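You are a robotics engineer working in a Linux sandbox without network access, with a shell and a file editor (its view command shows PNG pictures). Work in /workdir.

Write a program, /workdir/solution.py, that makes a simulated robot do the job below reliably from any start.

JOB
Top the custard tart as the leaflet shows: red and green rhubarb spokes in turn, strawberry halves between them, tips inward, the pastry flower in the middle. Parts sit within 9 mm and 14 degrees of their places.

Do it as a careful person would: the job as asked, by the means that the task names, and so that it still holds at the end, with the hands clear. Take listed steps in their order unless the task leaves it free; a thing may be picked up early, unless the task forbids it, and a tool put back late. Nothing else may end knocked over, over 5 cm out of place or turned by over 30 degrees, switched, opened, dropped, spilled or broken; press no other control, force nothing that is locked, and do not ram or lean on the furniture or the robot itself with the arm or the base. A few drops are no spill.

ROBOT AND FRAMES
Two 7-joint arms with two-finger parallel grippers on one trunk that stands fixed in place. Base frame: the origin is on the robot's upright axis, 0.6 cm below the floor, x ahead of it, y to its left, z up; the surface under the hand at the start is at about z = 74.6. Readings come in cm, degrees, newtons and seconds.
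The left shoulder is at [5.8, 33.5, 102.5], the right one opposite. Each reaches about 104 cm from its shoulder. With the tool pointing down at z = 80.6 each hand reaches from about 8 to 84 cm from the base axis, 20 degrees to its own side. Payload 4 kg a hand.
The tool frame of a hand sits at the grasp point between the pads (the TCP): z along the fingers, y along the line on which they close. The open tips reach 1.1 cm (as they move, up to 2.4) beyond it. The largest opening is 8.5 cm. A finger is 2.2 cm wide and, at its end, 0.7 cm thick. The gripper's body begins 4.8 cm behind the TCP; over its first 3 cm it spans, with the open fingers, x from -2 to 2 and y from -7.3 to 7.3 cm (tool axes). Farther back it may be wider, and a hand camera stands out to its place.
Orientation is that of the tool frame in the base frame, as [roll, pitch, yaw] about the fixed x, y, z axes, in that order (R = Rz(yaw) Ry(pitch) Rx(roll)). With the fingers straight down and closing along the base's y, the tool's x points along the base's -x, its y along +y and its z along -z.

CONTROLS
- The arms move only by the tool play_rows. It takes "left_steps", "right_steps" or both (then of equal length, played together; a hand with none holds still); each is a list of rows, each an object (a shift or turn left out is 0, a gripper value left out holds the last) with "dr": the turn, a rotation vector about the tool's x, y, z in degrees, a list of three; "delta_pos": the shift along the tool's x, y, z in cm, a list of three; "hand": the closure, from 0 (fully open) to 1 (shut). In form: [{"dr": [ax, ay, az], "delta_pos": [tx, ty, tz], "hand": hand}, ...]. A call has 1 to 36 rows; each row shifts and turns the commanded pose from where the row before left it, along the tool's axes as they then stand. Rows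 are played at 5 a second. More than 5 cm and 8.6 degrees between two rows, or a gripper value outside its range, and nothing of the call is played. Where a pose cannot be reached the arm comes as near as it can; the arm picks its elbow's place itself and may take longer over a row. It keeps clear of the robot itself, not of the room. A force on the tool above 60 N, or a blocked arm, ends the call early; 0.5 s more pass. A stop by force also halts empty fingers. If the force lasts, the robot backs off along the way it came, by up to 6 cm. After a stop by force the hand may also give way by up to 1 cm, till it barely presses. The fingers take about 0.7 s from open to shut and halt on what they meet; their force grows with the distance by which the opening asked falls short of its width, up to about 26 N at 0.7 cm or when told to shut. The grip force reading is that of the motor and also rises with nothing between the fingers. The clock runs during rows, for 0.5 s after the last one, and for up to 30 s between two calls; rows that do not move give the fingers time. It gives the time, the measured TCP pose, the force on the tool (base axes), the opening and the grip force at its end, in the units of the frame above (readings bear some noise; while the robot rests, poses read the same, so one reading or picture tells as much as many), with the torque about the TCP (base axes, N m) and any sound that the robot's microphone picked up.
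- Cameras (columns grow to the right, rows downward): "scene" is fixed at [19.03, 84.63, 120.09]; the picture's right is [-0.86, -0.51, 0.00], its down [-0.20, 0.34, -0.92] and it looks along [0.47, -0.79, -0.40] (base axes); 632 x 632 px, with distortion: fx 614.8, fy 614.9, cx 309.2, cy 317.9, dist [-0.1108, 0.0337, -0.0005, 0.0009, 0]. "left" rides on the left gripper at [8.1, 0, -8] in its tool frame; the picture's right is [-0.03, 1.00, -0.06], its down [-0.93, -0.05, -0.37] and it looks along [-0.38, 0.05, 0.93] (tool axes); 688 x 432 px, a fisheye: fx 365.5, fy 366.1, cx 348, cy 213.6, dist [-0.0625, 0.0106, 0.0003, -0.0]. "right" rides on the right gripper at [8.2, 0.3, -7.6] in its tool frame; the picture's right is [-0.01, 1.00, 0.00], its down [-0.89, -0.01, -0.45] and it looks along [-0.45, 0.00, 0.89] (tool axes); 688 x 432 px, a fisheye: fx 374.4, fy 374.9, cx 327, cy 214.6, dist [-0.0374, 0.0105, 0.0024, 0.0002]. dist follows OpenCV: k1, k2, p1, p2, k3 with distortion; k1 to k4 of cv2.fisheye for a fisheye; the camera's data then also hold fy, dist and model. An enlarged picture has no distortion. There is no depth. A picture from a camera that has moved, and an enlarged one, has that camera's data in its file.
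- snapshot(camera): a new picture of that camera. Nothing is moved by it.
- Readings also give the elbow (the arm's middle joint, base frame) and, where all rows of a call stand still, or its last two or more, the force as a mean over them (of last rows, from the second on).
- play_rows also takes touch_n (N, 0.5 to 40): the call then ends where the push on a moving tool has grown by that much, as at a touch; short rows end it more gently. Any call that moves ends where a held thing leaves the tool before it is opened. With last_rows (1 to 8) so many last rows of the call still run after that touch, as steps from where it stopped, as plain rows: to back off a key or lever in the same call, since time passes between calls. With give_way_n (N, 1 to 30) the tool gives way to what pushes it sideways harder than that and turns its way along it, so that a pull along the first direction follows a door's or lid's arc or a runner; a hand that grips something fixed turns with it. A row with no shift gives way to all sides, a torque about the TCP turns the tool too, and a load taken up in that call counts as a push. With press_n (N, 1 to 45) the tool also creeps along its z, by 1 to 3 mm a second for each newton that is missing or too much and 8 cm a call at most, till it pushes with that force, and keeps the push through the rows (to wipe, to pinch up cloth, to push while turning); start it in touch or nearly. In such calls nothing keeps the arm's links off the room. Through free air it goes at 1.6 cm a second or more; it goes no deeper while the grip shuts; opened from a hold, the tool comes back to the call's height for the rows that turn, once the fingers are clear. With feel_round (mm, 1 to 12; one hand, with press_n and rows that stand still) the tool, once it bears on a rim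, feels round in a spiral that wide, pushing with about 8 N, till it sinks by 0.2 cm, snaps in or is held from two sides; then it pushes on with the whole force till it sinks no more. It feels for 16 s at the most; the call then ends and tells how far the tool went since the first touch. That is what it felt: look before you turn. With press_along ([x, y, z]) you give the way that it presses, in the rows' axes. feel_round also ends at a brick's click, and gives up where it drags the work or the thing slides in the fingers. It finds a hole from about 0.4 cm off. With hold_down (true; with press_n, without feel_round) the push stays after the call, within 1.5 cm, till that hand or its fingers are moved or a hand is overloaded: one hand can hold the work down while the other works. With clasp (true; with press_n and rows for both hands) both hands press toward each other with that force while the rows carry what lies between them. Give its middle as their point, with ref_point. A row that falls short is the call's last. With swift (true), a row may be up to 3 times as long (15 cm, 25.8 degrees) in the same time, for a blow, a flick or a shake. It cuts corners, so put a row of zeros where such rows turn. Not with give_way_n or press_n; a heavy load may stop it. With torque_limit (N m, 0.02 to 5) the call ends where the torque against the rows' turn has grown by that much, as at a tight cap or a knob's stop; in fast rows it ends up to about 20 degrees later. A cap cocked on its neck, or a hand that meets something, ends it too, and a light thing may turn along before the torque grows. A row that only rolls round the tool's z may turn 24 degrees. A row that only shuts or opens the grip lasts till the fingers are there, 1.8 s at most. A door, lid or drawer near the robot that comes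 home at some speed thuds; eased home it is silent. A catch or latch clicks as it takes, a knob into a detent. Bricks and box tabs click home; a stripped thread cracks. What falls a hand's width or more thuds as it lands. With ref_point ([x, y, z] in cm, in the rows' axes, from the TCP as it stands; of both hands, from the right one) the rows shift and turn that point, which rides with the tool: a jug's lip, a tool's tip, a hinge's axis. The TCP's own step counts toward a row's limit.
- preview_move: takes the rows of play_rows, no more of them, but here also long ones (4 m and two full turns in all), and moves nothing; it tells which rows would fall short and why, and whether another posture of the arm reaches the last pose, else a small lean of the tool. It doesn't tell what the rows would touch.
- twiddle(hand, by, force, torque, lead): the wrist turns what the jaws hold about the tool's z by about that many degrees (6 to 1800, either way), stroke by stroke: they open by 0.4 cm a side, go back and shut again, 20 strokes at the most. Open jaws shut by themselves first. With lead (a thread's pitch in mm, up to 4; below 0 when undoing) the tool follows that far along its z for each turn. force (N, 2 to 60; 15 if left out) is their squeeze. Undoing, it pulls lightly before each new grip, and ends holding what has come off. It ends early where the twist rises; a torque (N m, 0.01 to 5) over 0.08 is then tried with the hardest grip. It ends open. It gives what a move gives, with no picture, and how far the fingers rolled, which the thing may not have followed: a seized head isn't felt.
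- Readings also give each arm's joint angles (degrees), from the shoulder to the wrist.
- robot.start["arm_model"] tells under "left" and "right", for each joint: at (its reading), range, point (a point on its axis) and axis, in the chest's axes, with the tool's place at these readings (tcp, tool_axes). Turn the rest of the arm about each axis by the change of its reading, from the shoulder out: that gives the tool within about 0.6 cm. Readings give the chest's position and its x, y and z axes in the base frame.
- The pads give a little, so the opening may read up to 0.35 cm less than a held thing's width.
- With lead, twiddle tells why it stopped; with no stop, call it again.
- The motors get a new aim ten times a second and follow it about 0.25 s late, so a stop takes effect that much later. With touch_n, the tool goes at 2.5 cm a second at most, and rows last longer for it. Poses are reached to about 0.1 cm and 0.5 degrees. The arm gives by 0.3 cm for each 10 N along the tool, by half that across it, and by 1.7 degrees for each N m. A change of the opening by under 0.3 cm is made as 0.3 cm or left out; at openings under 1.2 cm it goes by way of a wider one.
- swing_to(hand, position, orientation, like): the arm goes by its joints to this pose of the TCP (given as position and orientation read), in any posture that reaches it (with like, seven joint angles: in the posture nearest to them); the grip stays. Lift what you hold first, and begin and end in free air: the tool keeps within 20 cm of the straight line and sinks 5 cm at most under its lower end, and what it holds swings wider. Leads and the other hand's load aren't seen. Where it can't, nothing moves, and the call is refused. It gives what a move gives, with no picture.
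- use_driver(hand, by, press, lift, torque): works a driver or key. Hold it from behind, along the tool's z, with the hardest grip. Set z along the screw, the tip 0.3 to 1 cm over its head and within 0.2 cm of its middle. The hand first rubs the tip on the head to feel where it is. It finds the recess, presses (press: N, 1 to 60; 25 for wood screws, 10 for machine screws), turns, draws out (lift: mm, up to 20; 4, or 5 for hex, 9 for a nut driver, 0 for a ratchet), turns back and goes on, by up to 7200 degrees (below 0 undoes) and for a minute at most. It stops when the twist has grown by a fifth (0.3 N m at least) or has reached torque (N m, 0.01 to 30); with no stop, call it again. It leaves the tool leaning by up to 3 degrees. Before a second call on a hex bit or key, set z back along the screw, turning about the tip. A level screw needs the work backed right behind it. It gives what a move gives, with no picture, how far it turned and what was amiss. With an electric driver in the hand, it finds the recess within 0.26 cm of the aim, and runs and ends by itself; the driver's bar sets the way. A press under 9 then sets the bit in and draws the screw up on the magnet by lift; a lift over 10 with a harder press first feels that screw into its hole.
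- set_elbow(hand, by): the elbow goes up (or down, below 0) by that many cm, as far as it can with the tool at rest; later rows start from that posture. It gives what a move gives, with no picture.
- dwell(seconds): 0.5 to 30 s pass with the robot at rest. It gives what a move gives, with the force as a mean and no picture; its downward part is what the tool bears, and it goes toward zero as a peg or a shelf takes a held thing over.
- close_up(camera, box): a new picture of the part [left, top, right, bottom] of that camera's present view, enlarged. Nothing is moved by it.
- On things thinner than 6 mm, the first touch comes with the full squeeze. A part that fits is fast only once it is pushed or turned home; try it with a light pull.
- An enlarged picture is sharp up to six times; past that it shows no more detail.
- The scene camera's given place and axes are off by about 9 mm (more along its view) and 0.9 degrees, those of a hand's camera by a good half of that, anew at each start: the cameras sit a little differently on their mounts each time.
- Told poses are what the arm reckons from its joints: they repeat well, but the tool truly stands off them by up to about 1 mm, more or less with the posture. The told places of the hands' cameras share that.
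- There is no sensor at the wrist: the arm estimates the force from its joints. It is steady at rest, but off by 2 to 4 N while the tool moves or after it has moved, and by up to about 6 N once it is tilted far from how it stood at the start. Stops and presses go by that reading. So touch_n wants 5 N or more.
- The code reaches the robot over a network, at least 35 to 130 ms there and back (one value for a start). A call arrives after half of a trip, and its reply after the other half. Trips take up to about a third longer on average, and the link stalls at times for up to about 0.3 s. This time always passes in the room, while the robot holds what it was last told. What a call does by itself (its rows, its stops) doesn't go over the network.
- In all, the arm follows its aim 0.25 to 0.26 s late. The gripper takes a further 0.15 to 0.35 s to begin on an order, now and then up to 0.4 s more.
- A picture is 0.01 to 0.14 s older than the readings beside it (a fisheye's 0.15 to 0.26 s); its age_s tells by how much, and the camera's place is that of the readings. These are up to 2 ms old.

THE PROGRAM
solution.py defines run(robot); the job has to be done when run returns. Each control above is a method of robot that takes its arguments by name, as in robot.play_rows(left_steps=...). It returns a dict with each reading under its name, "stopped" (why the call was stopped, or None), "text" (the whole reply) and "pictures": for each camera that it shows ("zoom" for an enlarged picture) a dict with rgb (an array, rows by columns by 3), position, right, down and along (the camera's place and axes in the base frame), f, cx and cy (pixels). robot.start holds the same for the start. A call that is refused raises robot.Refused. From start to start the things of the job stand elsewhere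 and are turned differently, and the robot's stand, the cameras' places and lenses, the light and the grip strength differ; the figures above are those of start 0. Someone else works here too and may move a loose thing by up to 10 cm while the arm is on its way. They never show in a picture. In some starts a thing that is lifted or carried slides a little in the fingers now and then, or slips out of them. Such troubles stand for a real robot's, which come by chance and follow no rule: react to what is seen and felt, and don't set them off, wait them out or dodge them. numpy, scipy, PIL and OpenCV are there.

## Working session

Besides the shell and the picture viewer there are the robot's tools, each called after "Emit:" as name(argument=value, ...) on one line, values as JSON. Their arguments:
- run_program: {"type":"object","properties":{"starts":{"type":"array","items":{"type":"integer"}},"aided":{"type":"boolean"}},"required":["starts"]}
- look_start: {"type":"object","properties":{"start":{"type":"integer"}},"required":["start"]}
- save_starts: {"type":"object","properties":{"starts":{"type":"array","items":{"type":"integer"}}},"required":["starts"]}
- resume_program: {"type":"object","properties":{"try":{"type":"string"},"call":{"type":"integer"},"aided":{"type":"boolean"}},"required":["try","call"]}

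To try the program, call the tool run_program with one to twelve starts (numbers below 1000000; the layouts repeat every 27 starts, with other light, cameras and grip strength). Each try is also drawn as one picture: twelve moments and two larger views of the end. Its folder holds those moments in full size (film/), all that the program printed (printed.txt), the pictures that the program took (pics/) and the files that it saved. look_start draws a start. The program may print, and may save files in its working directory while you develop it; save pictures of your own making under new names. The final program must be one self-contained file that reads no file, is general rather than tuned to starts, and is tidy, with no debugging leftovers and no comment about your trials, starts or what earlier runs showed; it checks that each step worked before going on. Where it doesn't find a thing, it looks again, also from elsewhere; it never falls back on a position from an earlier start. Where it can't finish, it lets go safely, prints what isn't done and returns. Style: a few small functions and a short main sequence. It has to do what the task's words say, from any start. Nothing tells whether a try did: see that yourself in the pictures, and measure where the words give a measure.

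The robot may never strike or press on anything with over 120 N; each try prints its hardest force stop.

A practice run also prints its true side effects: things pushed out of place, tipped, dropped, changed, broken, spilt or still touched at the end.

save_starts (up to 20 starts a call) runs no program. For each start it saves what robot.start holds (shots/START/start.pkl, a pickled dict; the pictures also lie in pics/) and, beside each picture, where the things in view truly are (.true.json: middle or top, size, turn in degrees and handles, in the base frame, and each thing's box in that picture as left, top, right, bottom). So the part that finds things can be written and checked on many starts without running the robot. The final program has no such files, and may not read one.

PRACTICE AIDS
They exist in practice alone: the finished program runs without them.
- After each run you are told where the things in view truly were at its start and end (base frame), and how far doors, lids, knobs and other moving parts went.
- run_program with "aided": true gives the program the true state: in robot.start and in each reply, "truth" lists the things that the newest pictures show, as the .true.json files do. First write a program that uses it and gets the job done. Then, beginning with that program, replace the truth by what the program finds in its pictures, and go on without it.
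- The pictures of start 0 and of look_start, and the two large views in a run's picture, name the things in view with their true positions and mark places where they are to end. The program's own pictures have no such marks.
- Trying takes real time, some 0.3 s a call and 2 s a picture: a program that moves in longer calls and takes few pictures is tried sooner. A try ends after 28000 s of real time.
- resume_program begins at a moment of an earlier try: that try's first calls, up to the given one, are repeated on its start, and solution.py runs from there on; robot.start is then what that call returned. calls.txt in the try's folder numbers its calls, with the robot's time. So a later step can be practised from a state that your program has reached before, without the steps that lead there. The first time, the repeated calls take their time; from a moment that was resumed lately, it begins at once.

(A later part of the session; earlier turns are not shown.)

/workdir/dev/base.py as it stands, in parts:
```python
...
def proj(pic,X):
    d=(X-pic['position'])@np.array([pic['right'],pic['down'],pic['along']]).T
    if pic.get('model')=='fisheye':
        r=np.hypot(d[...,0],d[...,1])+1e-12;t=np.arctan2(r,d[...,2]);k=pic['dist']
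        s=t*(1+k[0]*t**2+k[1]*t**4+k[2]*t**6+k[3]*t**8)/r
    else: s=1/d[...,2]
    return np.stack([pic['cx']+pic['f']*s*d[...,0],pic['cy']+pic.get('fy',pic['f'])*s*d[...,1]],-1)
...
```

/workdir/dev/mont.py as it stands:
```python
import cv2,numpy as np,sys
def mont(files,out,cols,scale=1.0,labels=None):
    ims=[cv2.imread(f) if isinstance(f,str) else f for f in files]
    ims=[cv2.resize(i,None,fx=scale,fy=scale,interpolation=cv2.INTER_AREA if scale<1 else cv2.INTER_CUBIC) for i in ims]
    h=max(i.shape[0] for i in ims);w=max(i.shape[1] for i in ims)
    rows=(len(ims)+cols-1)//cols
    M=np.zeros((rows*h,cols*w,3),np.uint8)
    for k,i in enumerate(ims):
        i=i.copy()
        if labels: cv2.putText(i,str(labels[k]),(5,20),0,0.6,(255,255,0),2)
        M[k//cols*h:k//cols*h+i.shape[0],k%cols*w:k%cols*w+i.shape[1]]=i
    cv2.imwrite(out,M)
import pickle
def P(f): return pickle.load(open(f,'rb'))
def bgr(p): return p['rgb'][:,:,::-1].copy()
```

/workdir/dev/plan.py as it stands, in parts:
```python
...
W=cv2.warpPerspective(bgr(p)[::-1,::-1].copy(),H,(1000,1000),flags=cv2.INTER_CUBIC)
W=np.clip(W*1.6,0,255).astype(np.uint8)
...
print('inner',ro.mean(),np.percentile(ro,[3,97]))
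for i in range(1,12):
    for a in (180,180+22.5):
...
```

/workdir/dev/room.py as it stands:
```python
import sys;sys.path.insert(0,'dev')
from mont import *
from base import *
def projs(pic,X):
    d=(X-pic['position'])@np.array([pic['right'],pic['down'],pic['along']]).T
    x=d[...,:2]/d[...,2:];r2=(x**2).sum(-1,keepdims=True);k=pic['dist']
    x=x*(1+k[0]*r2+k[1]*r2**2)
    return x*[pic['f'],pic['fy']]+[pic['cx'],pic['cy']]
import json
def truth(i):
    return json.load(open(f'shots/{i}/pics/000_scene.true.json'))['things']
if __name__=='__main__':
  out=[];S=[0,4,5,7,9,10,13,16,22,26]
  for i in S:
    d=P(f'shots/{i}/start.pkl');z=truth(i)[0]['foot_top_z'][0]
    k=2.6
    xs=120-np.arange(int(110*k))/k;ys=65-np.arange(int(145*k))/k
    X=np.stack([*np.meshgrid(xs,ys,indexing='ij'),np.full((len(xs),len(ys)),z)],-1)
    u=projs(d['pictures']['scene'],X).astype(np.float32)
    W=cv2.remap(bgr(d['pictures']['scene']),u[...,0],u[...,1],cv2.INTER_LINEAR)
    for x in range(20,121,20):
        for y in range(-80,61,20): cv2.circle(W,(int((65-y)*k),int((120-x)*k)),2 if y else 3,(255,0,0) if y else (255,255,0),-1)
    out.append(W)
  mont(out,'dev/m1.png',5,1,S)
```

Emit:
run_program(starts=[1,2,3,4,7,9,10,13,22,23,24,26], aided=true)

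```text
start 1: the program ran to its end; ended at 85 s after 46 calls; force stops 0; side effects: none; picture: runs/006_start1/film.png
truly, at the start (base frame, cm): custard tart middle [61.7, -5.1, 75.4], turned -86.0 degrees; red rhubarb stick middle [75.4, -33.4, 75.6], turned 107.0 degrees; green rhubarb stick middle [55.2, 19.1, 75.6], turned -95.0 degrees; red rhubarb stick middle [72.4, 11.4, 75.6], turned -6.0 degrees; green rhubarb stick middle [61.1, 17.1, 75.6], turned -83.0 degrees; red rhubarb stick middle [68.7, 22.2, 75.6], turned -35.0 degrees; green rhubarb stick middle [66.7, 14.4, 75.6], turned -101.0 degrees; red rhubarb stick middle [77.2, 25.2, 75.6], turned -152.0 degrees; green rhubarb stick middle [59.1, 26.1, 75.6], turned 85.0 degrees; strawberry half middle [55.1, -21.6, 75.6], turned 72.0 degrees; strawberry half middle [49.1, -36.0, 74.8], turned -89.0 degrees; strawberry half middle [56.8, -36.3, 75.6], turned 9.0 degrees; strawberry half middle [61.5, 30.1, 75.6], turned 143.0 degrees; strawberry half middle [64.9, -26.9, 75.6], turned -87.0 degrees; strawberry half middle [62.0, -34.7, 75.6], turned -136.0 degrees; strawberry half middle [76.2, -26.9, 75.6], turned 3.0 degrees
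truly, at the end (base frame, cm): custard tart middle [61.7, -5.1, 75.4], turned -86.0 degrees; red rhubarb stick middle [75.4, -33.4, 75.6], turned 107.0 degrees; green rhubarb stick middle [55.2, 19.1, 75.6], turned -95.0 degrees; red rhubarb stick middle [72.4, 11.4, 75.6], turned -6.0 degrees; green rhubarb stick middle [61.1, 17.1, 75.6], turned -83.0 degrees; red rhubarb stick middle [68.7, 22.2, 75.6], turned -35.0 degrees; green rhubarb stick middle [66.7, 14.4, 75.6], turned -101.0 degrees; red rhubarb stick middle [77.2, 25.2, 75.6], turned -152.0 degrees; green rhubarb stick middle [59.1, 26.1, 75.6], turned 85.0 degrees; strawberry half middle [55.1, -21.6, 75.6], turned 72.0 degrees; strawberry half middle [49.1, -36.0, 74.8], turned -89.0 degrees; strawberry half middle [56.8, -36.3, 75.6], turned 9.0 degrees; strawberry half middle [61.5, 30.1, 75.6], turned 143.0 degrees; strawberry half middle [64.9, -26.9, 75.6], turned -87.0 degrees; strawberry half middle [62.0, -34.7, 75.6], turned -136.0 degrees; strawberry half middle [76.2, -26.9, 75.6], turned 3.0 degrees

start 2: the program ran to its end; ended at 90 s after 46 calls; force stops 0; side effects: none; picture: runs/006_start2/film.png
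truly, at the start (base frame, cm): custard tart middle [66.2, 2.7, 74.7], turned -92.0 degrees; red rhubarb stick middle [72.2, 20.4, 74.9], turned 93.0 degrees; green rhubarb stick middle [63.9, 32.5, 74.9], turned -67.0 degrees; red rhubarb stick middle [50.2, 26.3, 74.1], turned 77.0 degrees; green rhubarb stick middle [66.5, 21.4, 74.9], turned 102.0 degrees; red rhubarb stick middle [69.2, 26.5, 74.9], turned -16.0 degrees; green rhubarb stick middle [59.4, 38.9, 74.4], turned -13.0 degrees; red rhubarb stick middle [73.7, 39.4, 74.5], turned 133.0 degrees; green rhubarb stick middle [55.3, 29.6, 74.9], turned 42.0 degrees; strawberry half middle [74.5, -18.2, 74.9], turned 114.0 degrees; strawberry half middle [52.4, -15.7, 74.1], turned -36.0 degrees; strawberry half middle [58.7, -27.1, 74.9], turned 145.0 degrees; strawberry half middle [60.3, -21.1, 74.9], turned -60.0 degrees; strawberry half middle [79.3, -19.3, 74.9], turned 41.0 degrees; strawberry half middle [58.8, -16.6, 74.9], turned 24.0 degrees; strawberry half middle [66.7, -14.2, 74.9], turned -103.0 degrees
truly, at the end (base frame, cm): custard tart middle [66.2, 2.7, 74.7], turned -92.0 degrees; red rhubarb stick middle [72.2, 20.4, 74.9], turned 93.0 degrees; green rhubarb stick middle [63.9, 32.5, 74.9], turned -67.0 degrees; red rhubarb stick middle [50.2, 26.3, 74.1], turned 77.0 degrees; green rhubarb stick middle [66.5, 21.4, 74.9], turned 102.0 degrees; red rhubarb stick middle [69.2, 26.5, 74.9], turned -16.0 degrees; green rhubarb stick middle [59.4, 38.9, 74.4], turned -13.0 degrees; red rhubarb stick middle [73.7, 39.4, 74.5], turned 133.0 degrees; green rhubarb stick middle [55.3, 29.6, 74.9], turned 42.0 degrees; strawberry half middle [74.5, -18.2, 74.9], turned 114.0 degrees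; strawberry half middle [52.4, -15.7, 74.1], turned -36.0 degrees; strawberry half middle [58.7, -27.1, 74.9], turned 145.0 degrees; strawberry half middle [60.3, -21.1, 74.9], turned -60.0 degrees; strawberry half middle [79.3, -19.3, 74.9], turned 41.0 degrees; strawberry half middle [58.8, -16.6, 74.9], turned 24.0 degrees; strawberry half middle [66.7, -14.2, 74.9], turned -103.0 degrees

start 3: the program ran to its end; ended at 89 s after 46 calls; force stops 0; side effects: none; picture: runs/006_start3/film.png
truly, at the start (base frame, cm): custard tart middle [66.5, 4.0, 74.4], turned -102.0 degrees; red rhubarb stick middle [60.9, 24.4, 74.5], turned -116.0 degrees; green rhubarb stick middle [66.0, 34.6, 74.5], turned 99.0 degrees; red rhubarb stick middle [79.9, 23.5, 74.5], turned 78.0 degrees; green rhubarb stick middle [66.5, 26.0, 74.5], turned 77.0 degrees; red rhubarb stick middle [81.3, 37.1, 74.3], turned -155.0 degrees; green rhubarb stick middle [71.1, 21.4, 74.5], turned -43.0 degrees; red rhubarb stick middle [83.9, 27.7, 74.5], turned 47.0 degrees; green rhubarb stick middle [71.8, 34.2, 74.5], turned -165.0 degrees; strawberry half middle [53.9, -14.4, 74.3], turned -139.0 degrees; strawberry half middle [59.2, -26.9, 74.6], turned -75.0 degrees; strawberry half middle [55.7, -33.1, 74.6], turned -163.0 degrees; strawberry half middle [62.3, -29.8, 74.6], turned 172.0 degrees; strawberry half middle [78.0, -22.0, 74.6], turned -103.0 degrees; strawberry half middle [76.7, -15.7, 74.6], turned 168.0 degrees; strawberry half middle [56.6, -17.6, 74.6], turned 89.0 degrees
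truly, at the end (base frame, cm): custard tart middle [66.5, 4.0, 74.4], turned -102.0 degrees; red rhubarb stick middle [60.9, 24.4, 74.5], turned -116.0 degrees; green rhubarb stick middle [66.0, 34.6, 74.5], turned 99.0 degrees; red rhubarb stick middle [79.9, 23.5, 74.5], turned 78.0 degrees; green rhubarb stick middle [66.5, 26.0, 74.5], turned 77.0 degrees; red rhubarb stick middle [81.3, 37.1, 74.3], turned -155.0 degrees; green rhubarb stick middle [71.1, 21.4, 74.5], turned -43.0 degrees; red rhubarb stick middle [83.9, 27.7, 74.5], turned 47.0 degrees; green rhubarb stick middle [71.8, 34.2, 74.5], turned -165.0 degrees; strawberry half middle [53.9, -14.4, 74.3], turned -139.0 degrees; strawberry half middle [59.2, -26.9, 74.6], turned -75.0 degrees; strawberry half middle [55.7, -33.1, 74.6], turned -163.0 degrees; strawberry half middle [62.3, -29.8, 74.6], turned 172.0 degrees; strawberry half middle [76.7, -15.7, 74.6], turned 168.0 degrees; strawberry half middle [56.6, -17.6, 74.6], turned 89.0 degrees; strawberry half middle [64.4, -24.5, 74.6], turned -102.0 degrees

start 4: the program ran to its end; ended at 88 s after 46 calls; force stops 0; side effects: none; picture: runs/006_start4/film.png
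truly, at the start (base frame, cm): custard tart middle [66.7, 1.5, 74.8], turned -76.0 degrees; red rhubarb stick middle [73.9, 22.7, 75.0], turned -162.0 degrees; green rhubarb stick middle [56.8, 15.0, 75.0], turned 33.0 degrees; red rhubarb stick middle [56.3, 29.9, 75.0], turned 166.0 degrees; green rhubarb stick middle [74.4, 29.1, 75.0], turned 171.0 degrees; red rhubarb stick middle [62.3, 20.3, 75.0], turned 119.0 degrees; green rhubarb stick middle [49.0, 23.1, 74.3], turned -78.0 degrees; red rhubarb stick middle [74.0, 38.9, 74.8], turned -108.0 degrees; green rhubarb stick middle [68.3, 19.6, 75.0], turned 100.0 degrees; strawberry half middle [61.9, -15.3, 75.0], turned -146.0 degrees; strawberry half middle [59.9, -24.9, 75.0], turned 93.0 degrees; strawberry half middle [63.2, -27.8, 75.0], turned 80.0 degrees; strawberry half middle [57.0, -19.2, 74.2], turned -157.0 degrees; strawberry half middle [85.6, -25.6, 74.2], turned -39.0 degrees; strawberry half middle [73.2, -22.2, 75.0], turned 99.0 degrees; strawberry half middle [64.6, -21.0, 75.0], turned 173.0 degrees
truly, at the end (base frame, cm): custard tart middle [66.7, 1.5, 74.8], turned -76.0 degrees; red rhubarb stick middle [73.9, 22.7, 75.0], turned -162.0 degrees; green rhubarb stick middle [56.8, 15.0, 75.0], turned 33.0 degrees; red rhubarb stick middle [56.3, 29.9, 75.0], turned 166.0 degrees; green rhubarb stick middle [74.4, 29.1, 75.0], turned 171.0 degrees; red rhubarb stick middle [62.3, 20.3, 75.0], turned 119.0 degrees; green rhubarb stick middle [49.0, 23.1, 74.3], turned -78.0 degrees; red rhubarb stick middle [74.0, 38.9, 74.8], turned -108.0 degrees; green rhubarb stick middle [68.3, 19.6, 75.0], turned 100.0 degrees; strawberry half middle [61.9, -15.3, 75.0], turned -146.0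 degrees; strawberry half middle [59.9, -24.9, 75.0], turned 93.0 degrees; strawberry half middle [63.2, -27.8, 75.0], turned 80.0 degrees; strawberry half middle [57.0, -19.2, 74.2], turned -157.0 degrees; strawberry half middle [85.6, -25.6, 74.2], turned -39.0 degrees; strawberry half middle [73.2, -22.2, 75.0], turned 99.0 degrees; strawberry half middle [64.6, -21.0, 75.0], turned 173.0 degrees

start 7: the program ran to its end; ended at 84 s after 46 calls; force stops 0; side effects: none; picture: runs/006_start7/film.png
truly, at the start (base frame, cm): custard tart middle [69.3, -5.6, 76.0], turned -179.0 degrees; red rhubarb stick middle [63.8, 16.0, 76.1], turned -42.0 degrees; green rhubarb stick middle [58.4, 15.9, 76.1], turned -99.0 degrees; red rhubarb stick middle [77.8, 17.4, 76.1], turned 75.0 degrees; green rhubarb stick middle [61.6, 29.8, 76.1], turned -2.0 degrees; red rhubarb stick middle [71.5, 26.0, 76.1], turned -166.0 degrees; green rhubarb stick middle [70.4, 14.7, 76.1], turned 134.0 degrees; red rhubarb stick middle [81.3, 25.3, 76.1], turned -110.0 degrees; green rhubarb stick middle [59.2, 23.6, 76.1], turned 171.0 degrees; strawberry half middle [59.4, -21.5, 75.4], turned 18.0 degrees; strawberry half middle [57.6, -36.2, 76.2], turned -28.0 degrees; strawberry half middle [58.1, -42.5, 76.2], turned -164.0 degrees; strawberry half middle [67.5, -23.1, 76.2], turned -52.0 degrees; strawberry half middle [70.7, -33.3, 76.2], turned -140.0 degrees; strawberry half middle [69.9, -39.9, 76.2], turned -12.0 degrees; strawberry half middle [74.1, -23.2, 76.2], turned 49.0 degrees
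truly, at the end (base frame, cm): custard tart middle [69.3, -5.6, 76.0], turned -179.0 degrees; red rhubarb stick middle [63.8, 16.0, 76.1], turned -42.0 degrees; green rhubarb stick middle [58.4, 15.9, 76.1], turned -99.0 degrees; red rhubarb stick middle [77.8, 17.4, 76.1], turned 75.0 degrees; green rhubarb stick middle [61.6, 29.8, 76.1], turned -2.0 degrees; red rhubarb stick middle [71.5, 26.0, 76.1], turned -166.0 degrees; green rhubarb stick middle [70.4, 14.7, 76.1], turned 134.0 degrees; red rhubarb stick middle [81.3, 25.3, 76.1], turned -110.0 degrees; green rhubarb stick middle [59.2, 23.6, 76.1], turned 171.0 degrees; strawberry half middle [59.4, -21.5, 75.4], turned 18.0 degrees; strawberry half middle [57.6, -36.2, 76.2], turned -28.0 degrees; strawberry half middle [58.1, -42.5, 76.2], turned -164.0 degrees; strawberry half middle [67.5, -23.1, 76.2], turned -52.0 degrees; strawberry half middle [70.7, -33.3, 76.2], turned -140.0 degrees; strawberry half middle [69.9, -39.9, 76.2], turned -12.0 degrees; strawberry half middle [74.1, -23.2, 76.2], turned 49.0 degrees

start 9: the program ran to its end; ended at 90 s after 46 calls; force stops 0; side effects: none; picture: runs/006_start9/film.png
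truly, at the start (base frame, cm): custard tart middle [69.5, 7.2, 75.2], turned -82.0 degrees; red rhubarb stick middle [74.1, 43.8, 75.3], turned 12.0 degrees; green rhubarb stick middle [61.0, 26.5, 75.3], turned 167.0 degrees; red rhubarb stick middle [67.7, 31.8, 75.3], turned -17.0 degrees; green rhubarb stick middle [60.6, 36.9, 75.3], turned 1.0 degrees; red rhubarb stick middle [74.4, 29.2, 75.3], turned -167.0 degrees; green rhubarb stick middle [67.6, 40.2, 75.3], turned -101.0 degrees; red rhubarb stick middle [81.0, 41.0, 75.3], turned -6.0 degrees; green rhubarb stick middle [81.5, 36.8, 75.3], turned 18.0 degrees; strawberry half middle [82.7, -6.0, 74.6], turned 174.0 degrees; strawberry half middle [56.2, -16.7, 75.4], turned -7.0 degrees; strawberry half middle [63.3, -14.2, 75.4], turned 153.0 degrees; strawberry half middle [69.7, -10.7, 75.4], turned 47.0 degrees; strawberry half middle [68.6, -16.9, 75.4], turned 81.0 degrees; strawberry half middle [63.6, -9.1, 75.4], turned 157.0 degrees; strawberry half middle [76.4, -15.2, 75.4], turned 122.0 degrees
truly, at the end (base frame, cm): custard tart middle [69.5, 7.2, 75.2], turned -82.0 degrees; red rhubarb stick middle [74.1, 43.8, 75.3], turned 12.0 degrees; green rhubarb stick middle [61.0, 26.5, 75.3], turned 167.0 degrees; red rhubarb stick middle [67.7, 31.8, 75.3], turned -17.0 degrees; green rhubarb stick middle [60.6, 36.9, 75.3], turned 1.0 degrees; red rhubarb stick middle [74.4, 29.2, 75.3], turned -167.0 degrees; green rhubarb stick middle [67.6, 40.2, 75.3], turned -101.0 degrees; red rhubarb stick middle [81.0, 41.0, 75.3], turned -6.0 degrees; green rhubarb stick middle [81.5, 36.8, 75.3], turned 18.0 degrees; strawberry half middle [82.7, -6.0, 74.6], turned 174.0 degrees; strawberry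 half middle [56.2, -16.7, 75.4], turned -7.0 degrees; strawberry half middle [63.3, -14.2, 75.4], turned 153.0 degrees; strawberry half middle [69.7, -10.7, 75.4], turned 47.0 degrees; strawberry half middle [68.6, -16.9, 75.4], turned 81.0 degrees; strawberry half middle [63.6, -9.1, 75.4], turned 157.0 degrees; strawberry half middle [76.4, -15.2, 75.4], turned 122.0 degrees

start 10: the program ran to its end; ended at 101 s after 46 calls; force stops 0; side effects: none; picture: runs/006_start10/film.png
truly, at the start (base frame, cm): custard tart middle [68.7, 9.0, 75.3], turned -77.0 degrees; red rhubarb stick middle [72.2, 33.1, 75.5], turned -93.0 degrees; green rhubarb stick middle [54.2, 30.8, 75.5], turned 97.0 degrees; red rhubarb stick middle [56.8, -16.3, 75.5], turned 172.0 degrees; green rhubarb stick middle [67.2, 35.7, 75.5], turned -27.0 degrees; red rhubarb stick middle [78.9, 44.6, 74.7], turned -14.0 degrees; green rhubarb stick middle [60.2, 24.9, 74.7], turned -178.0 degrees; red rhubarb stick middle [80.3, 30.5, 75.1], turned -70.0 degrees; green rhubarb stick middle [59.0, 34.9, 75.5], turned 155.0 degrees; strawberry half middle [70.0, -13.6, 75.5], turned -50.0 degrees; strawberry half middle [63.2, -15.7, 75.5], turned -100.0 degrees; strawberry half middle [63.1, -5.9, 75.5], turned -21.0 degrees; strawberry half middle [69.5, -7.0, 75.5], turned 123.0 degrees; strawberry half middle [56.6, -12.2, 75.5], turned -109.0 degrees; strawberry half middle [55.9, 44.0, 75.5], turned 157.0 degrees; strawberry half middle [75.8, -10.2, 75.5], turned -140.0 degrees
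truly, at the end (base frame, cm): custard tart middle [68.7, 9.0, 75.3], turned -77.0 degrees; red rhubarb stick middle [72.2, 33.1, 75.5], turned -93.0 degrees; green rhubarb stick middle [54.2, 30.8, 75.5], turned 97.0 degrees; red rhubarb stick middle [56.8, -16.3, 75.5], turned 172.0 degrees; green rhubarb stick middle [67.2, 35.7, 75.5], turned -27.0 degrees; red rhubarb stick middle [78.9, 44.6, 74.7], turned -14.0 degrees; green rhubarb stick middle [60.2, 24.9, 74.7], turned -178.0 degrees; red rhubarb stick middle [80.3, 30.5, 75.1], turned -70.0 degrees; green rhubarb stick middle [59.0, 34.9, 75.5], turned 155.0 degrees; strawberry half middle [70.0, -13.6, 75.5], turned -50.0 degrees; strawberry half middle [63.2, -15.7, 75.5], turned -100.0 degrees; strawberry half middle [63.1, -5.9, 75.5], turned -21.0 degrees; strawberry half middle [69.5, -7.0, 75.5], turned 123.0 degrees; strawberry half middle [56.6, -12.2, 75.5], turned -109.0 degrees; strawberry half middle [55.9, 44.0, 75.5], turned 157.0 degrees; strawberry half middle [75.8, -10.2, 75.5], turned -140.0 degrees

start 13: the program ran to its end; ended at 101 s after 46 calls; force stops 0; side effects: none; picture: runs/006_start13/film.png
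truly, at the start (base frame, cm): custard tart middle [64.5, 16.4, 74.5], turned -65.0 degrees; red rhubarb stick middle [59.4, 36.9, 74.6], turned 91.0 degrees; green rhubarb stick middle [66.9, 48.1, 74.6], turned 35.0 degrees; red rhubarb stick middle [69.9, 43.1, 74.6], turned 60.0 degrees; green rhubarb stick middle [64.5, 33.7, 74.6], turned -169.0 degrees; red rhubarb stick middle [77.5, 41.0, 73.8], turned -87.0 degrees; green rhubarb stick middle [54.1, 27.8, 73.8], turned 10.0 degrees; red rhubarb stick middle [75.6, 50.4, 74.6], turned 32.0 degrees; green rhubarb stick middle [54.9, 44.7, 74.6], turned 130.0 degrees; strawberry half middle [59.6, -8.5, 74.7], turned -156.0 degrees; strawberry half middle [72.8, -17.5, 74.7], turned 3.0 degrees; strawberry half middle [58.2, -11.8, 74.7], turned -176.0 degrees; strawberry half middle [63.7, -3.7, 74.7], turned -21.0 degrees; strawberry half middle [72.3, -10.1, 74.7], turned 113.0 degrees; strawberry half middle [73.3, -1.5, 74.7], turned 100.0 degrees; strawberry half middle [54.2, -1.1, 73.9], turned 91.0 degrees
truly, at the end (base frame, cm): custard tart middle [64.5, 16.4, 74.5], turned -65.0 degrees; red rhubarb stick middle [59.4, 36.9, 74.6], turned 91.0 degrees; green rhubarb stick middle [66.9, 48.1, 74.6], turned 35.0 degrees; red rhubarb stick middle [69.9, 43.1, 74.6], turned 60.0 degrees; green rhubarb stick middle [64.5, 33.7, 74.6], turned -169.0 degrees; red rhubarb stick middle [77.5, 41.0, 73.8], turned -87.0 degrees; green rhubarb stick middle [54.1, 27.8, 73.8], turned 10.0 degrees; red rhubarb stick middle [75.6, 50.4, 74.6], turned 32.0 degrees; green rhubarb stick middle [54.9, 44.7, 74.6], turned 130.0 degrees; strawberry half middle [59.6, -8.5, 74.7], turned -156.0 degrees; strawberry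 half middle [72.8, -17.5, 74.7], turned 3.0 degrees; strawberry half middle [58.2, -11.8, 74.7], turned -176.0 degrees; strawberry half middle [63.7, -3.7, 74.7], turned -21.0 degrees; strawberry half middle [72.3, -10.1, 74.7], turned 113.0 degrees; strawberry half middle [73.3, -1.5, 74.7], turned 100.0 degrees; strawberry half middle [54.2, -1.1, 73.9], turned 91.0 degrees

start 22: the program ran to its end; ended at 82 s after 46 calls; force stops 0; side effects: none; picture: runs/006_start22/film.png
truly, at the start (base frame, cm): custard tart middle [62.9, 8.8, 76.2], turned -84.0 degrees; red rhubarb stick middle [49.8, 31.2, 76.0], turned 114.0 degrees; green rhubarb stick middle [56.9, 23.6, 76.4], turned 159.0 degrees; red rhubarb stick middle [67.1, 26.2, 76.4], turned 167.0 degrees; green rhubarb stick middle [67.3, 38.3, 76.4], turned 22.0 degrees; red rhubarb stick middle [61.9, 30.5, 76.4], turned 94.0 degrees; green rhubarb stick middle [59.1, 37.0, 76.4], turned 57.0 degrees; red rhubarb stick middle [75.4, 40.9, 76.2], turned -32.0 degrees; green rhubarb stick middle [75.5, 30.8, 76.4], turned -5.0 degrees; strawberry half middle [59.2, -9.9, 76.4], turned -130.0 degrees; strawberry half middle [53.0, -7.6, 75.6], turned -53.0 degrees; strawberry half middle [56.3, -14.2, 76.4], turned -62.0 degrees; strawberry half middle [66.2, -8.6, 76.4], turned 120.0 degrees; strawberry half middle [71.9, -10.8, 76.4], turned 160.0 degrees; strawberry half middle [78.4, -15.9, 76.4], turned 138.0 degrees; strawberry half middle [55.7, -23.0, 76.4], turned -10.0 degrees
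truly, at the end (base frame, cm): custard tart middle [62.9, 8.8, 76.2], turned -84.0 degrees; red rhubarb stick middle [49.8, 31.2, 76.0], turned 114.0 degrees; green rhubarb stick middle [56.9, 23.6, 76.4], turned 159.0 degrees; red rhubarb stick middle [67.1, 26.2, 76.4], turned 167.0 degrees; green rhubarb stick middle [67.3, 38.3, 76.4], turned 22.0 degrees; red rhubarb stick middle [61.9, 30.5, 76.4], turned 94.0 degrees; green rhubarb stick middle [59.1, 37.0, 76.4], turned 57.0 degrees; red rhubarb stick middle [75.4, 40.9, 76.2], turned -32.0 degrees; green rhubarb stick middle [75.5, 30.8, 76.4], turned -5.0 degrees; strawberry half middle [59.2, -9.9, 76.4], turned -130.0 degrees; strawberry half middle [53.0, -7.6, 75.6], turned -53.0 degrees; strawberry half middle [56.3, -14.2, 76.4], turned -62.0 degrees; strawberry half middle [66.2, -8.6, 76.4], turned 120.0 degrees; strawberry half middle [71.9, -10.8, 76.4], turned 160.0 degrees; strawberry half middle [55.7, -23.0, 76.4], turned -10.0 degrees; pastry flower middle [71.5, -24.1, 76.3], turned -99.0 degrees

start 23: the program ran to its end; ended at 92 s after 46 calls; force stops 0; side effects: none; picture: runs/006_start23/film.png
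truly, at the start (base frame, cm): custard tart middle [60.6, 0.9, 74.8], turned -70.0 degrees; red rhubarb stick middle [60.0, 31.6, 75.0], turned -63.0 degrees; green rhubarb stick middle [65.3, 19.6, 75.0], turned 35.0 degrees; red rhubarb stick middle [66.9, 27.1, 75.0], turned -80.0 degrees; green rhubarb stick middle [58.1, 16.0, 74.2], turned 163.0 degrees; red rhubarb stick middle [75.6, 31.6, 75.0], turned 0.0 degrees; green rhubarb stick middle [81.2, 35.4, 74.6], turned 43.0 degrees; red rhubarb stick middle [56.0, 27.2, 75.0], turned -91.0 degrees; green rhubarb stick middle [76.2, 21.1, 75.0], turned 107.0 degrees; strawberry half middle [57.1, -21.6, 75.0], turned 129.0 degrees; strawberry half middle [52.6, -23.6, 75.0], turned 93.0 degrees; strawberry half middle [52.0, -15.3, 74.8], turned 168.0 degrees; strawberry half middle [53.1, -28.3, 75.0], turned 174.0 degrees; strawberry half middle [62.3, -26.3, 75.0], turned -80.0 degrees; strawberry half middle [58.3, -33.7, 75.0], turned -29.0 degrees; strawberry half middle [72.7, -15.8, 75.0], turned 138.0 degrees
truly, at the end (base frame, cm): custard tart middle [60.6, 0.9, 74.8], turned -70.0 degrees; red rhubarb stick middle [60.0, 31.6, 75.0], turned -63.0 degrees; green rhubarb stick middle [65.3, 19.6, 75.0], turned 35.0 degrees; red rhubarb stick middle [66.9, 27.1, 75.0], turned -80.0 degrees; green rhubarb stick middle [58.1, 16.0, 74.2], turned 163.0 degrees; red rhubarb stick middle [75.6, 31.6, 75.0], turned 0.0 degrees; green rhubarb stick middle [81.2, 35.4, 74.6], turned 43.0 degrees; red rhubarb stick middle [56.0, 27.2, 75.0], turned -91.0 degrees; green rhubarb stick middle [76.2, 21.1, 75.0], turned 107.0 degrees; strawberry half middle [57.1, -21.6, 75.0], turned 129.0 degrees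; strawberry half middle [52.6, -23.6, 75.0], turned 93.0 degrees; strawberry half middle [52.0, -15.3, 74.8], turned 168.0 degrees; strawberry half middle [53.1, -28.3, 75.0], turned 174.0 degrees; strawberry half middle [62.3, -26.3, 75.0], turned -80.0 degrees; strawberry half middle [58.3, -33.7, 75.0], turned -29.0 degrees; strawberry half middle [72.7, -15.8, 75.0], turned 138.0 degrees

start 24: the program ran to its end; ended at 95 s after 46 calls; force stops 0; side effects: none; picture: runs/006_start24/film.png
truly, at the start (base frame, cm): custard tart middle [67.2, 6.9, 76.3], turned -88.0 degrees; red rhubarb stick middle [54.4, 31.0, 76.4], turned -78.0 degrees; green rhubarb stick middle [63.9, 25.6, 76.4], turned 142.0 degrees; red rhubarb stick middle [71.8, 24.5, 76.4], turned 1.0 degrees; green rhubarb stick middle [61.8, 34.2, 76.4], turned -9.0 degrees; red rhubarb stick middle [80.7, 37.6, 76.4], turned -36.0 degrees; green rhubarb stick middle [59.2, 41.5, 76.4], turned -120.0 degrees; red rhubarb stick middle [69.5, 40.6, 76.4], turned -2.0 degrees; green rhubarb stick middle [74.7, 32.4, 76.4], turned -142.0 degrees; strawberry half middle [57.3, -9.3, 76.5], turned -73.0 degrees; strawberry half middle [52.5, -16.0, 76.5], turned -173.0 degrees; strawberry half middle [50.4, -12.1, 76.5], turned 78.0 degrees; strawberry half middle [59.5, -13.7, 76.5], turned -87.0 degrees; strawberry half middle [76.1, -15.0, 75.7], turned -112.0 degrees; strawberry half middle [63.5, -20.7, 76.5], turned -17.0 degrees; strawberry half middle [72.4, -10.2, 76.5], turned 38.0 degrees
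truly, at the end (base frame, cm): custard tart middle [67.2, 6.9, 76.3], turned -88.0 degrees; red rhubarb stick middle [54.4, 31.0, 76.4], turned -78.0 degrees; green rhubarb stick middle [63.9, 25.6, 76.4], turned 142.0 degrees; red rhubarb stick middle [71.8, 24.5, 76.4], turned 1.0 degrees; green rhubarb stick middle [61.8, 34.2, 76.4], turned -9.0 degrees; red rhubarb stick middle [80.7, 37.6, 76.4], turned -36.0 degrees; green rhubarb stick middle [59.2, 41.5, 76.4], turned -120.0 degrees; red rhubarb stick middle [69.5, 40.6, 76.4], turned -2.0 degrees; green rhubarb stick middle [74.7, 32.4, 76.4], turned -142.0 degrees; strawberry half middle [57.3, -9.3, 76.5], turned -73.0 degrees; strawberry half middle [52.5, -16.0, 76.5], turned -173.0 degrees; strawberry half middle [50.4, -12.1, 76.5], turned 78.0 degrees; strawberry half middle [59.5, -13.7, 76.5], turned -87.0 degrees; strawberry half middle [63.5, -20.7, 76.5], turned -17.0 degrees; pastry flower middle [68.4, -22.8, 76.3], turned -70.0 degrees; strawberry board middle [62.3, -17.0, 75.3], turned -84.0 degrees

start 26: the program ran to its end; ended at 102 s after 46 calls; force stops 0; side effects: none; picture: runs/006_start26/film.png
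truly, at the start (base frame, cm): custard tart middle [64.7, 0.2, 74.9], turned -90.0 degrees; red rhubarb stick middle [69.5, 35.5, 74.6], turned 172.0 degrees; green rhubarb stick middle [51.7, 19.4, 75.1], turned -80.0 degrees; red rhubarb stick middle [78.9, 33.4, 74.3], turned 118.0 degrees; green rhubarb stick middle [60.2, 24.0, 75.1], turned -16.0 degrees; red rhubarb stick middle [67.2, 20.8, 75.1], turned 169.0 degrees; green rhubarb stick middle [71.9, 18.5, 75.1], turned 73.0 degrees; red rhubarb stick middle [70.2, 27.1, 75.1], turned -64.0 degrees; green rhubarb stick middle [54.9, 31.5, 75.1], turned -44.0 degrees; strawberry half middle [57.0, -18.6, 75.1], turned 158.0 degrees; strawberry half middle [58.1, -24.0, 75.1], turned -16.0 degrees; strawberry half middle [54.3, -30.2, 75.1], turned 68.0 degrees; strawberry half middle [73.5, -17.0, 75.1], turned 173.0 degrees; strawberry half middle [62.3, -15.7, 75.1], turned -124.0 degrees; strawberry half middle [67.6, -31.9, 75.1], turned 41.0 degrees; strawberry half middle [81.0, -25.4, 74.8], turned -58.0 degrees
truly, at the end (base frame, cm): custard tart middle [64.7, 0.2, 74.9], turned -90.0 degrees; red rhubarb stick middle [69.5, 35.5, 74.6], turned 172.0 degrees; green rhubarb stick middle [51.7, 19.4, 75.1], turned -80.0 degrees; red rhubarb stick middle [78.9, 33.4, 74.3], turned 118.0 degrees; green rhubarb stick middle [60.2, 24.0, 75.1], turned -16.0 degrees; red rhubarb stick middle [67.2, 20.8, 75.1], turned 169.0 degrees; green rhubarb stick middle [71.9, 18.5, 75.1], turned 73.0 degrees; red rhubarb stick middle [70.2, 27.1, 75.1], turned -64.0 degrees; green rhubarb stick middle [54.9, 31.5, 75.1], turned -44.0 degrees; strawberry half middle [57.0, -18.6, 75.1], turned 158.0 degrees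; strawberry half middle [58.1, -24.0, 75.1], turned -16.0 degrees; strawberry half middle [54.3, -30.2, 75.1], turned 68.0 degrees; strawberry half middle [73.5, -17.0, 75.1], turned 173.0 degrees; strawberry half middle [62.3, -15.7, 75.1], turned -124.0 degrees; strawberry half middle [67.6, -31.9, 75.1], turned 41.0 degrees; strawberry half middle [81.0, -25.4, 74.8], turned -58.0 degrees
```

```bash
cd /workdir; grep -h -c SWING runs/006*/log.txt | tr '\n' ' '; grep -H -E 'REFUSED|leant|reach' runs/006*/log.txt | cut -c1-300; for d in runs/006*; do echo $d $(grep 'stopped in' $d/log.txt | sed -E 's/.*err \[([^]]*)\].*/\1/' | awk '{print 74.7+$3-2.4}'); done | tr '\n' ';'; python3 -c "
import sys;sys.path.insert(0,'dev')
from mont import *
d='runs/006_start2/'
N='left0 left1 left2 left3 left4 left_fing right0 right1 right2 right3 right4 right_fing'.split()
mont([bgr(P(d+n+'.pkl')) for n in N],'dev/m1.png',3,0.8,N)
"
```

```text
16 16 16 16 16 16 16 16 16 16 16 16 runs/006_start1 74.04 74.07;runs/006_start10 73.95 73.95;runs/006_start13 73.08 73.07;runs/006_start2 73.33 73.35;runs/006_start22 74.85 75.23;runs/006_start23 73.43 73.47;runs/006_start24 74.88 74.84;runs/006_start26 73.52 73.5;runs/006_start3 73.02 73.01;runs/006_start4 73.47 73.47;runs/006_start7 74.62 74.61;runs/006_start9 73.77 73.8;
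```

View /workdir/dev/m1.png

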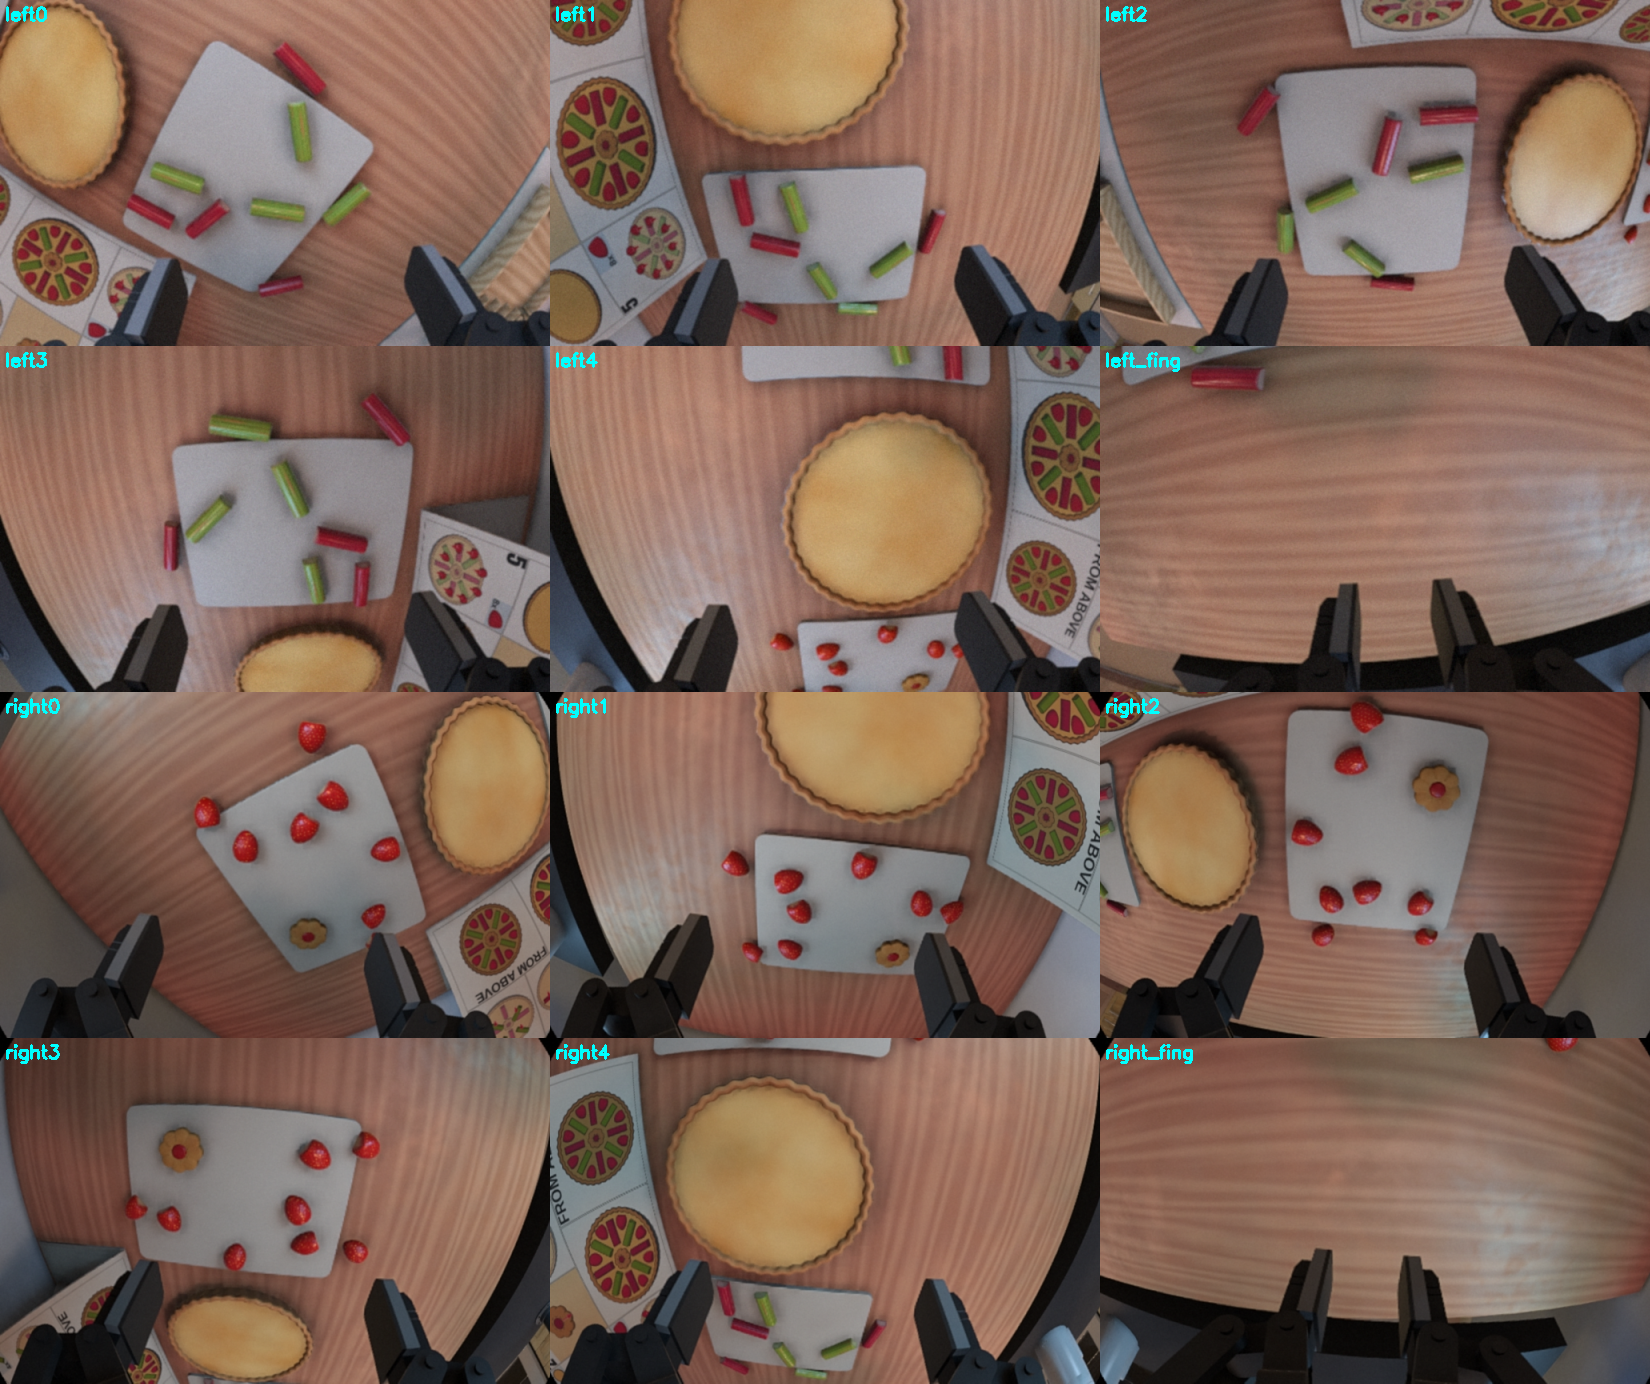

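```bash
cd /workdir
cat dev/plan.py | sed 's/^for i in range(1,12):/for i in []:/; s/print(/(lambda *a:0)(/' > /tmp/p.py; cat >> /tmp/p.py <<'E'
s=np.arange(6.2,9.9,.02);t=np.arange(-1.8,1.8,.02);Sg,Tg=np.meshgrid(s,t,indexing='ij');acc=0
for k in range(8):
    a=np.radians(22.5+45*k)
    acc=acc+map_coordinates(W[:,:,2].astype(float),[500+40/1.016*(Sg*np.sin(a)+Tg*np.cos(a)),500+40/1.016*(Sg*np.cos(a)-Tg*np.sin(a))],order=1)/8
c=acc[:,85:95].mean(1);i0=c[:60].argmin();i1=120+c[120:].argmin();print(s[i0],s[i1])
print([(round(s[i]-(s[i0]+s[i1])/2,2).item(),round((t[90+acc[i,90:].argmin()]-t[acc[i,:90].argmin()])/2,2).item()) for i in list(range(i0+3,i0+20,5))+list(range(i0+25,i1-3,10))])
E
python3 /tmp/p.py
cat > dev/col.py <<'E'
import sys;sys.path.insert(0,'dev')
from room import *
import glob
from scipy.optimize import least_squares
for d in sorted(glob.glob('runs/006*')):
  i=int(d.split('start')[1]);T=truth(i)
  for h in('left','right'):
    S={k:[] for k in('red','green','straw','custard','wood','grey')}
    for k in range(5):
        p=P(f'{d}/{h}{k}.pkl');L=np.log(cv2.GaussianBlur(p['rgb'].astype(np.float32),(0,0),1)+8)
        F=np.stack([L[...,0]-L[...,1],L[...,2]-L[...,1],L[...,1]],-1)
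        S['wood'].append(np.median(F.reshape(-1,3),0))
        m=(abs(F[...,0])<.2)&(F[...,1]-F[...,0]>-.2)&(F[...,2]>np.median(F[...,2])-.1)
        if m.any():S['grey'].append(np.median(F[m],0))
        for t in T:
            u=proj(p,np.array(t['centre'])).round().astype(int);n=t['name'].split()[0].replace('berry','')
            if 20<u[0]<668 and 20<u[1]<290:
                w=F[u[1]-14:u[1]+15,u[0]-14:u[0]+15].reshape(-1,3)
                sc={'red':w[:,0],'straw':w[:,0],'green':-w[:,0]-.3*w[:,1],'custard':w[:,2]}[n]
                S[n].append(np.median(w[sc>np.percentile(sc,75)],0))
    g=np.median(S['grey'],0)
    print(i,h[0],'grey',g[:2],' '.join(f'{k[:2]} {(np.median(v,0)-g)[:2]}' for k,v in S.items() if v and k!='grey'))
E
python3 dev/col.py | sed -E 's/ +/ /g'
```

```text
6.519999999999993 9.699999999999925
[(-1.53, 1.02), (-1.43, 0.49), (-1.33, 0.6), (-1.23, 0.7), (-1.09, 0.83), (-0.89, 0.97), (-0.69, 1.09), (-0.49, 1.18), (-0.29, 1.26), (-0.09, 1.31), (0.11, 1.36), (0.31, 1.38), (0.51, 1.4), (0.71, 1.39), (0.91, 1.36), (1.11, 1.31), (1.31, 1.25), (1.51, 1.11)]
1 l grey [-0.03 -0. ] re [1.38 0.23] gr [-0.2 -0.88] st [ 0.97 -0.2 ] cu [ 0.09 -0.46] wo [ 0.11 -0.24]
1 r grey [0.01 0.06] re [1.24 0.14] gr [-0.16 -0.74] st [ 0.99 -0.3 ] cu [ 0.09 -0.5 ] wo [ 0.1 -0.32]
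10 l grey [-0.04 0.02] re [ 1.26 -0.24] gr [-0.26 -0.96] st [1.03 0.1 ] cu [ 0.11 -0.61] wo [ 0.14 -0.35]
10 r grey [-0. 0.03] re [ 1.53 -0.16] st [1.24 0.23] cu [ 0.11 -0.56] wo [ 0.15 -0.39]
13 l grey [-0.03 0.04] re [1.05 0.22] gr [-0.2 -0.67] st [1.17 0.04] cu [ 0.13 -0.4 ] wo [ 0.14 -0.24]
13 r grey [0.09 0.04] st [ 1.31 -0.01] wo [ 0.13 -0.24]
2 l grey [0.03 0.03] re [1.12 0.25] gr [-0.18 -0.67] cu [ 0.18 -0.43] wo [ 0.21 -0.16]
2 r grey [ 0.02 -0. ] re [0.86 0.15] st [ 1.39 -0. ] cu [ 0.22 -0.42] wo [ 0.23 -0.14]
22 l grey [-0.03 -0.08] re [1.08 0.01] gr [-0.24 -0.69] st [ 0.76 -0.14] cu [ 0.06 -0.42] wo [ 0.1 -0.23]
22 r grey [0.05 0.02] st [ 1.03 -0.04] cu [ 0.09 -0.38] wo [ 0.11 -0.19]
23 l grey [-0.02 -0.05] re [ 0.96 -0.05] gr [-0.17 -0.64] st [ 0.73 -0.04] cu [ 0.07 -0.4 ] wo [ 0.13 -0.14]
23 r grey [0.01 0.05] gr [-0.24 -0.44] st [ 1.13 -0.08] cu [ 0.08 -0.46] wo [ 0.13 -0.17]
24 l grey [-0.02 -0.01] re [1.29 0.3 ] gr [-0.22 -0.88] st [ 0.88 -0.01] cu [ 0.15 -0.49] wo [ 0.11 -0.35]
24 r grey [0.13 0.07] st [ 1.18 -0.05] cu [ 0.13 -0.42] wo [ 0.09 -0.3 ]
26 l grey [-0.01 0.02] re [1.16 0.38] gr [-0.13 -0.7 ] st [0.8 0.04] cu [ 0.21 -0.43] wo [ 0.16 -0.27]
26 r grey [0.08 0.09] re [1.09 0.38] gr [-0.09 -0.68] st [1.45 0.14] cu [ 0.21 -0.43] wo [ 0.15 -0.23]
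3 l grey [-0.02 0.03] re [1.52 0.31] gr [-0.23 -1.01] cu [ 0.12 -0.5 ] wo [ 0.22 -0.22]
3 r grey [0.08 0.08] re [ 1.02 -0.06] st [ 1.08 -0.29] cu [ 0.1 -0.54] wo [ 0.19 -0.28]
4 l grey [-0.01 0.05] re [1.05 0.08] gr [-0.16 -0.71] st [ 0.52 -0.11] cu [ 0.17 -0.54] wo [ 0.1 -0.29]
4 r grey [0.01 0.07] re [0.71 0.04] st [ 1.01 -0.1 ] cu [ 0.16 -0.48] wo [ 0.1 -0.27]
7 l grey [ 0.06 -0.04] re [1.52 0.55] gr [-0.19 -1.01] wo [ 0.24 -0.13]
7 r grey [-0.01 -0.05] re [1.3 0.32] gr [-0.14 -0.89] st [1.52 0.12] cu [ 0.17 -0.39] wo [ 0.18 -0.18]
9 l grey [0.03 0. ] re [1.26 0.46] gr [-0.2 -0.8] st [ 0.82 -0.13] cu [ 0.17 -0.42] wo [ 0.17 -0.17]
9 r grey [ 0. -0.01] gr [-0.17 -0.38] st [1.04 0.01] cu [-0. -0.34] wo [ 0.02 -0.11]
```

```bash
cd /workdir; cat > dev/col2.py <<'E'
import sys;sys.path.insert(0,'dev')
from room import *
import glob
res=[]
for i in range(27):
  for h in('left','right'):
    p=P(f'shots/{i}/start.pkl')['pictures'][h];L=np.log(cv2.GaussianBlur(p['rgb'].astype(np.float32),(0,0),1)+8)
    a=L[...,0]-L[...,1];b=L[...,2]-L[...,1]
    v,u=np.indices(a.shape);r=np.hypot(u-344,v-216)
    m=(a-b>.3)&(L[...,1]>3.8)
    g=(a-b<.1)&(L[...,1]>4.4)
    res.append((i,h[0],*[np.median(a[m&(r>r0)&(r<r0+90)]) for r0 in(0,150,270)],np.median(b[m]),np.median(a[g&(r<170)]),np.median(b[g&(r<170)])))
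res.sort(key=lambda x:x[2])
for r in res[:7]+res[-5:]: print(r[:2],np.array(r[2:]))
print(np.sort([r[4]-r[2] for r in res]))
out=[]
for d,n in((2,'right0'),(24,'left3'),(10,'left1'),(22,'left2'),(7,'right1'),(23,'left3')):
    p=P(f'runs/006_start{d}/{n}.pkl');L=np.log(cv2.GaussianBlur(p['rgb'].astype(np.float32),(0,0),.8)+8)
    a=L[...,0]-L[...,1];b=L[...,2]-L[...,1]
    out+=[bgr(p),cv2.applyColorMap(np.clip((a+.3)/1.6*255,0,255).astype(np.uint8),cv2.COLORMAP_TURBO)]
mont(out,'dev/m1.png',4,.65)
E
python3 dev/col2.py
```

```text
(0, 'l') [ 0.08  0.08  0.1  -0.31 -0.05  0.05]
(12, 'l') [ 0.08  0.22  0.2  -0.33  0.01  0.05]
(24, 'l') [ 0.09  0.11  0.12 -0.47 -0.06  0.03]
(5, 'l') [ 0.1   0.08  0.07 -0.53 -0.11  0.03]
(5, 'r') [ 0.1   0.11  0.1  -0.38 -0.1   0.1 ]
(25, 'l') [ 0.11  0.1   0.11 -0.35 -0.01  0.06]
(4, 'l') [ 0.11  0.11  0.14 -0.31 -0.01  0.06]
(7, 'l') [ 0.34  0.33  0.31 -0.19  0.04 -0.03]
(2, 'r') [ 0.37  0.34  0.34 -0.17  0.02  0.  ]
(24, 'r') [ 0.39  0.26  0.23 -0.36  0.13  0.07]
(3, 'r') [ 0.4   0.34  0.31 -0.24  0.09  0.07]
(23, 'r') [ 0.44  0.24  0.21 -0.15  0.02  0.05]
[-0.23 -0.15 -0.09 -0.07 -0.06 -0.05 -0.05 -0.05 -0.04 -0.04 -0.04 -0.03 -0.03 -0.03 -0.03 -0.02 -0.02 -0.02 -0.02 -0.02 -0.02 -0.02 -0.01 -0.01 -0.01 -0.01 -0.01 -0.01 -0.01 -0.01 -0.01 -0.01 -0.
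 -0.   -0.   -0.    0.    0.    0.    0.01  0.01  0.01  0.01  0.01  0.02  0.02  0.02  0.02  0.03  0.03  0.03  0.03  0.05  0.12]
```

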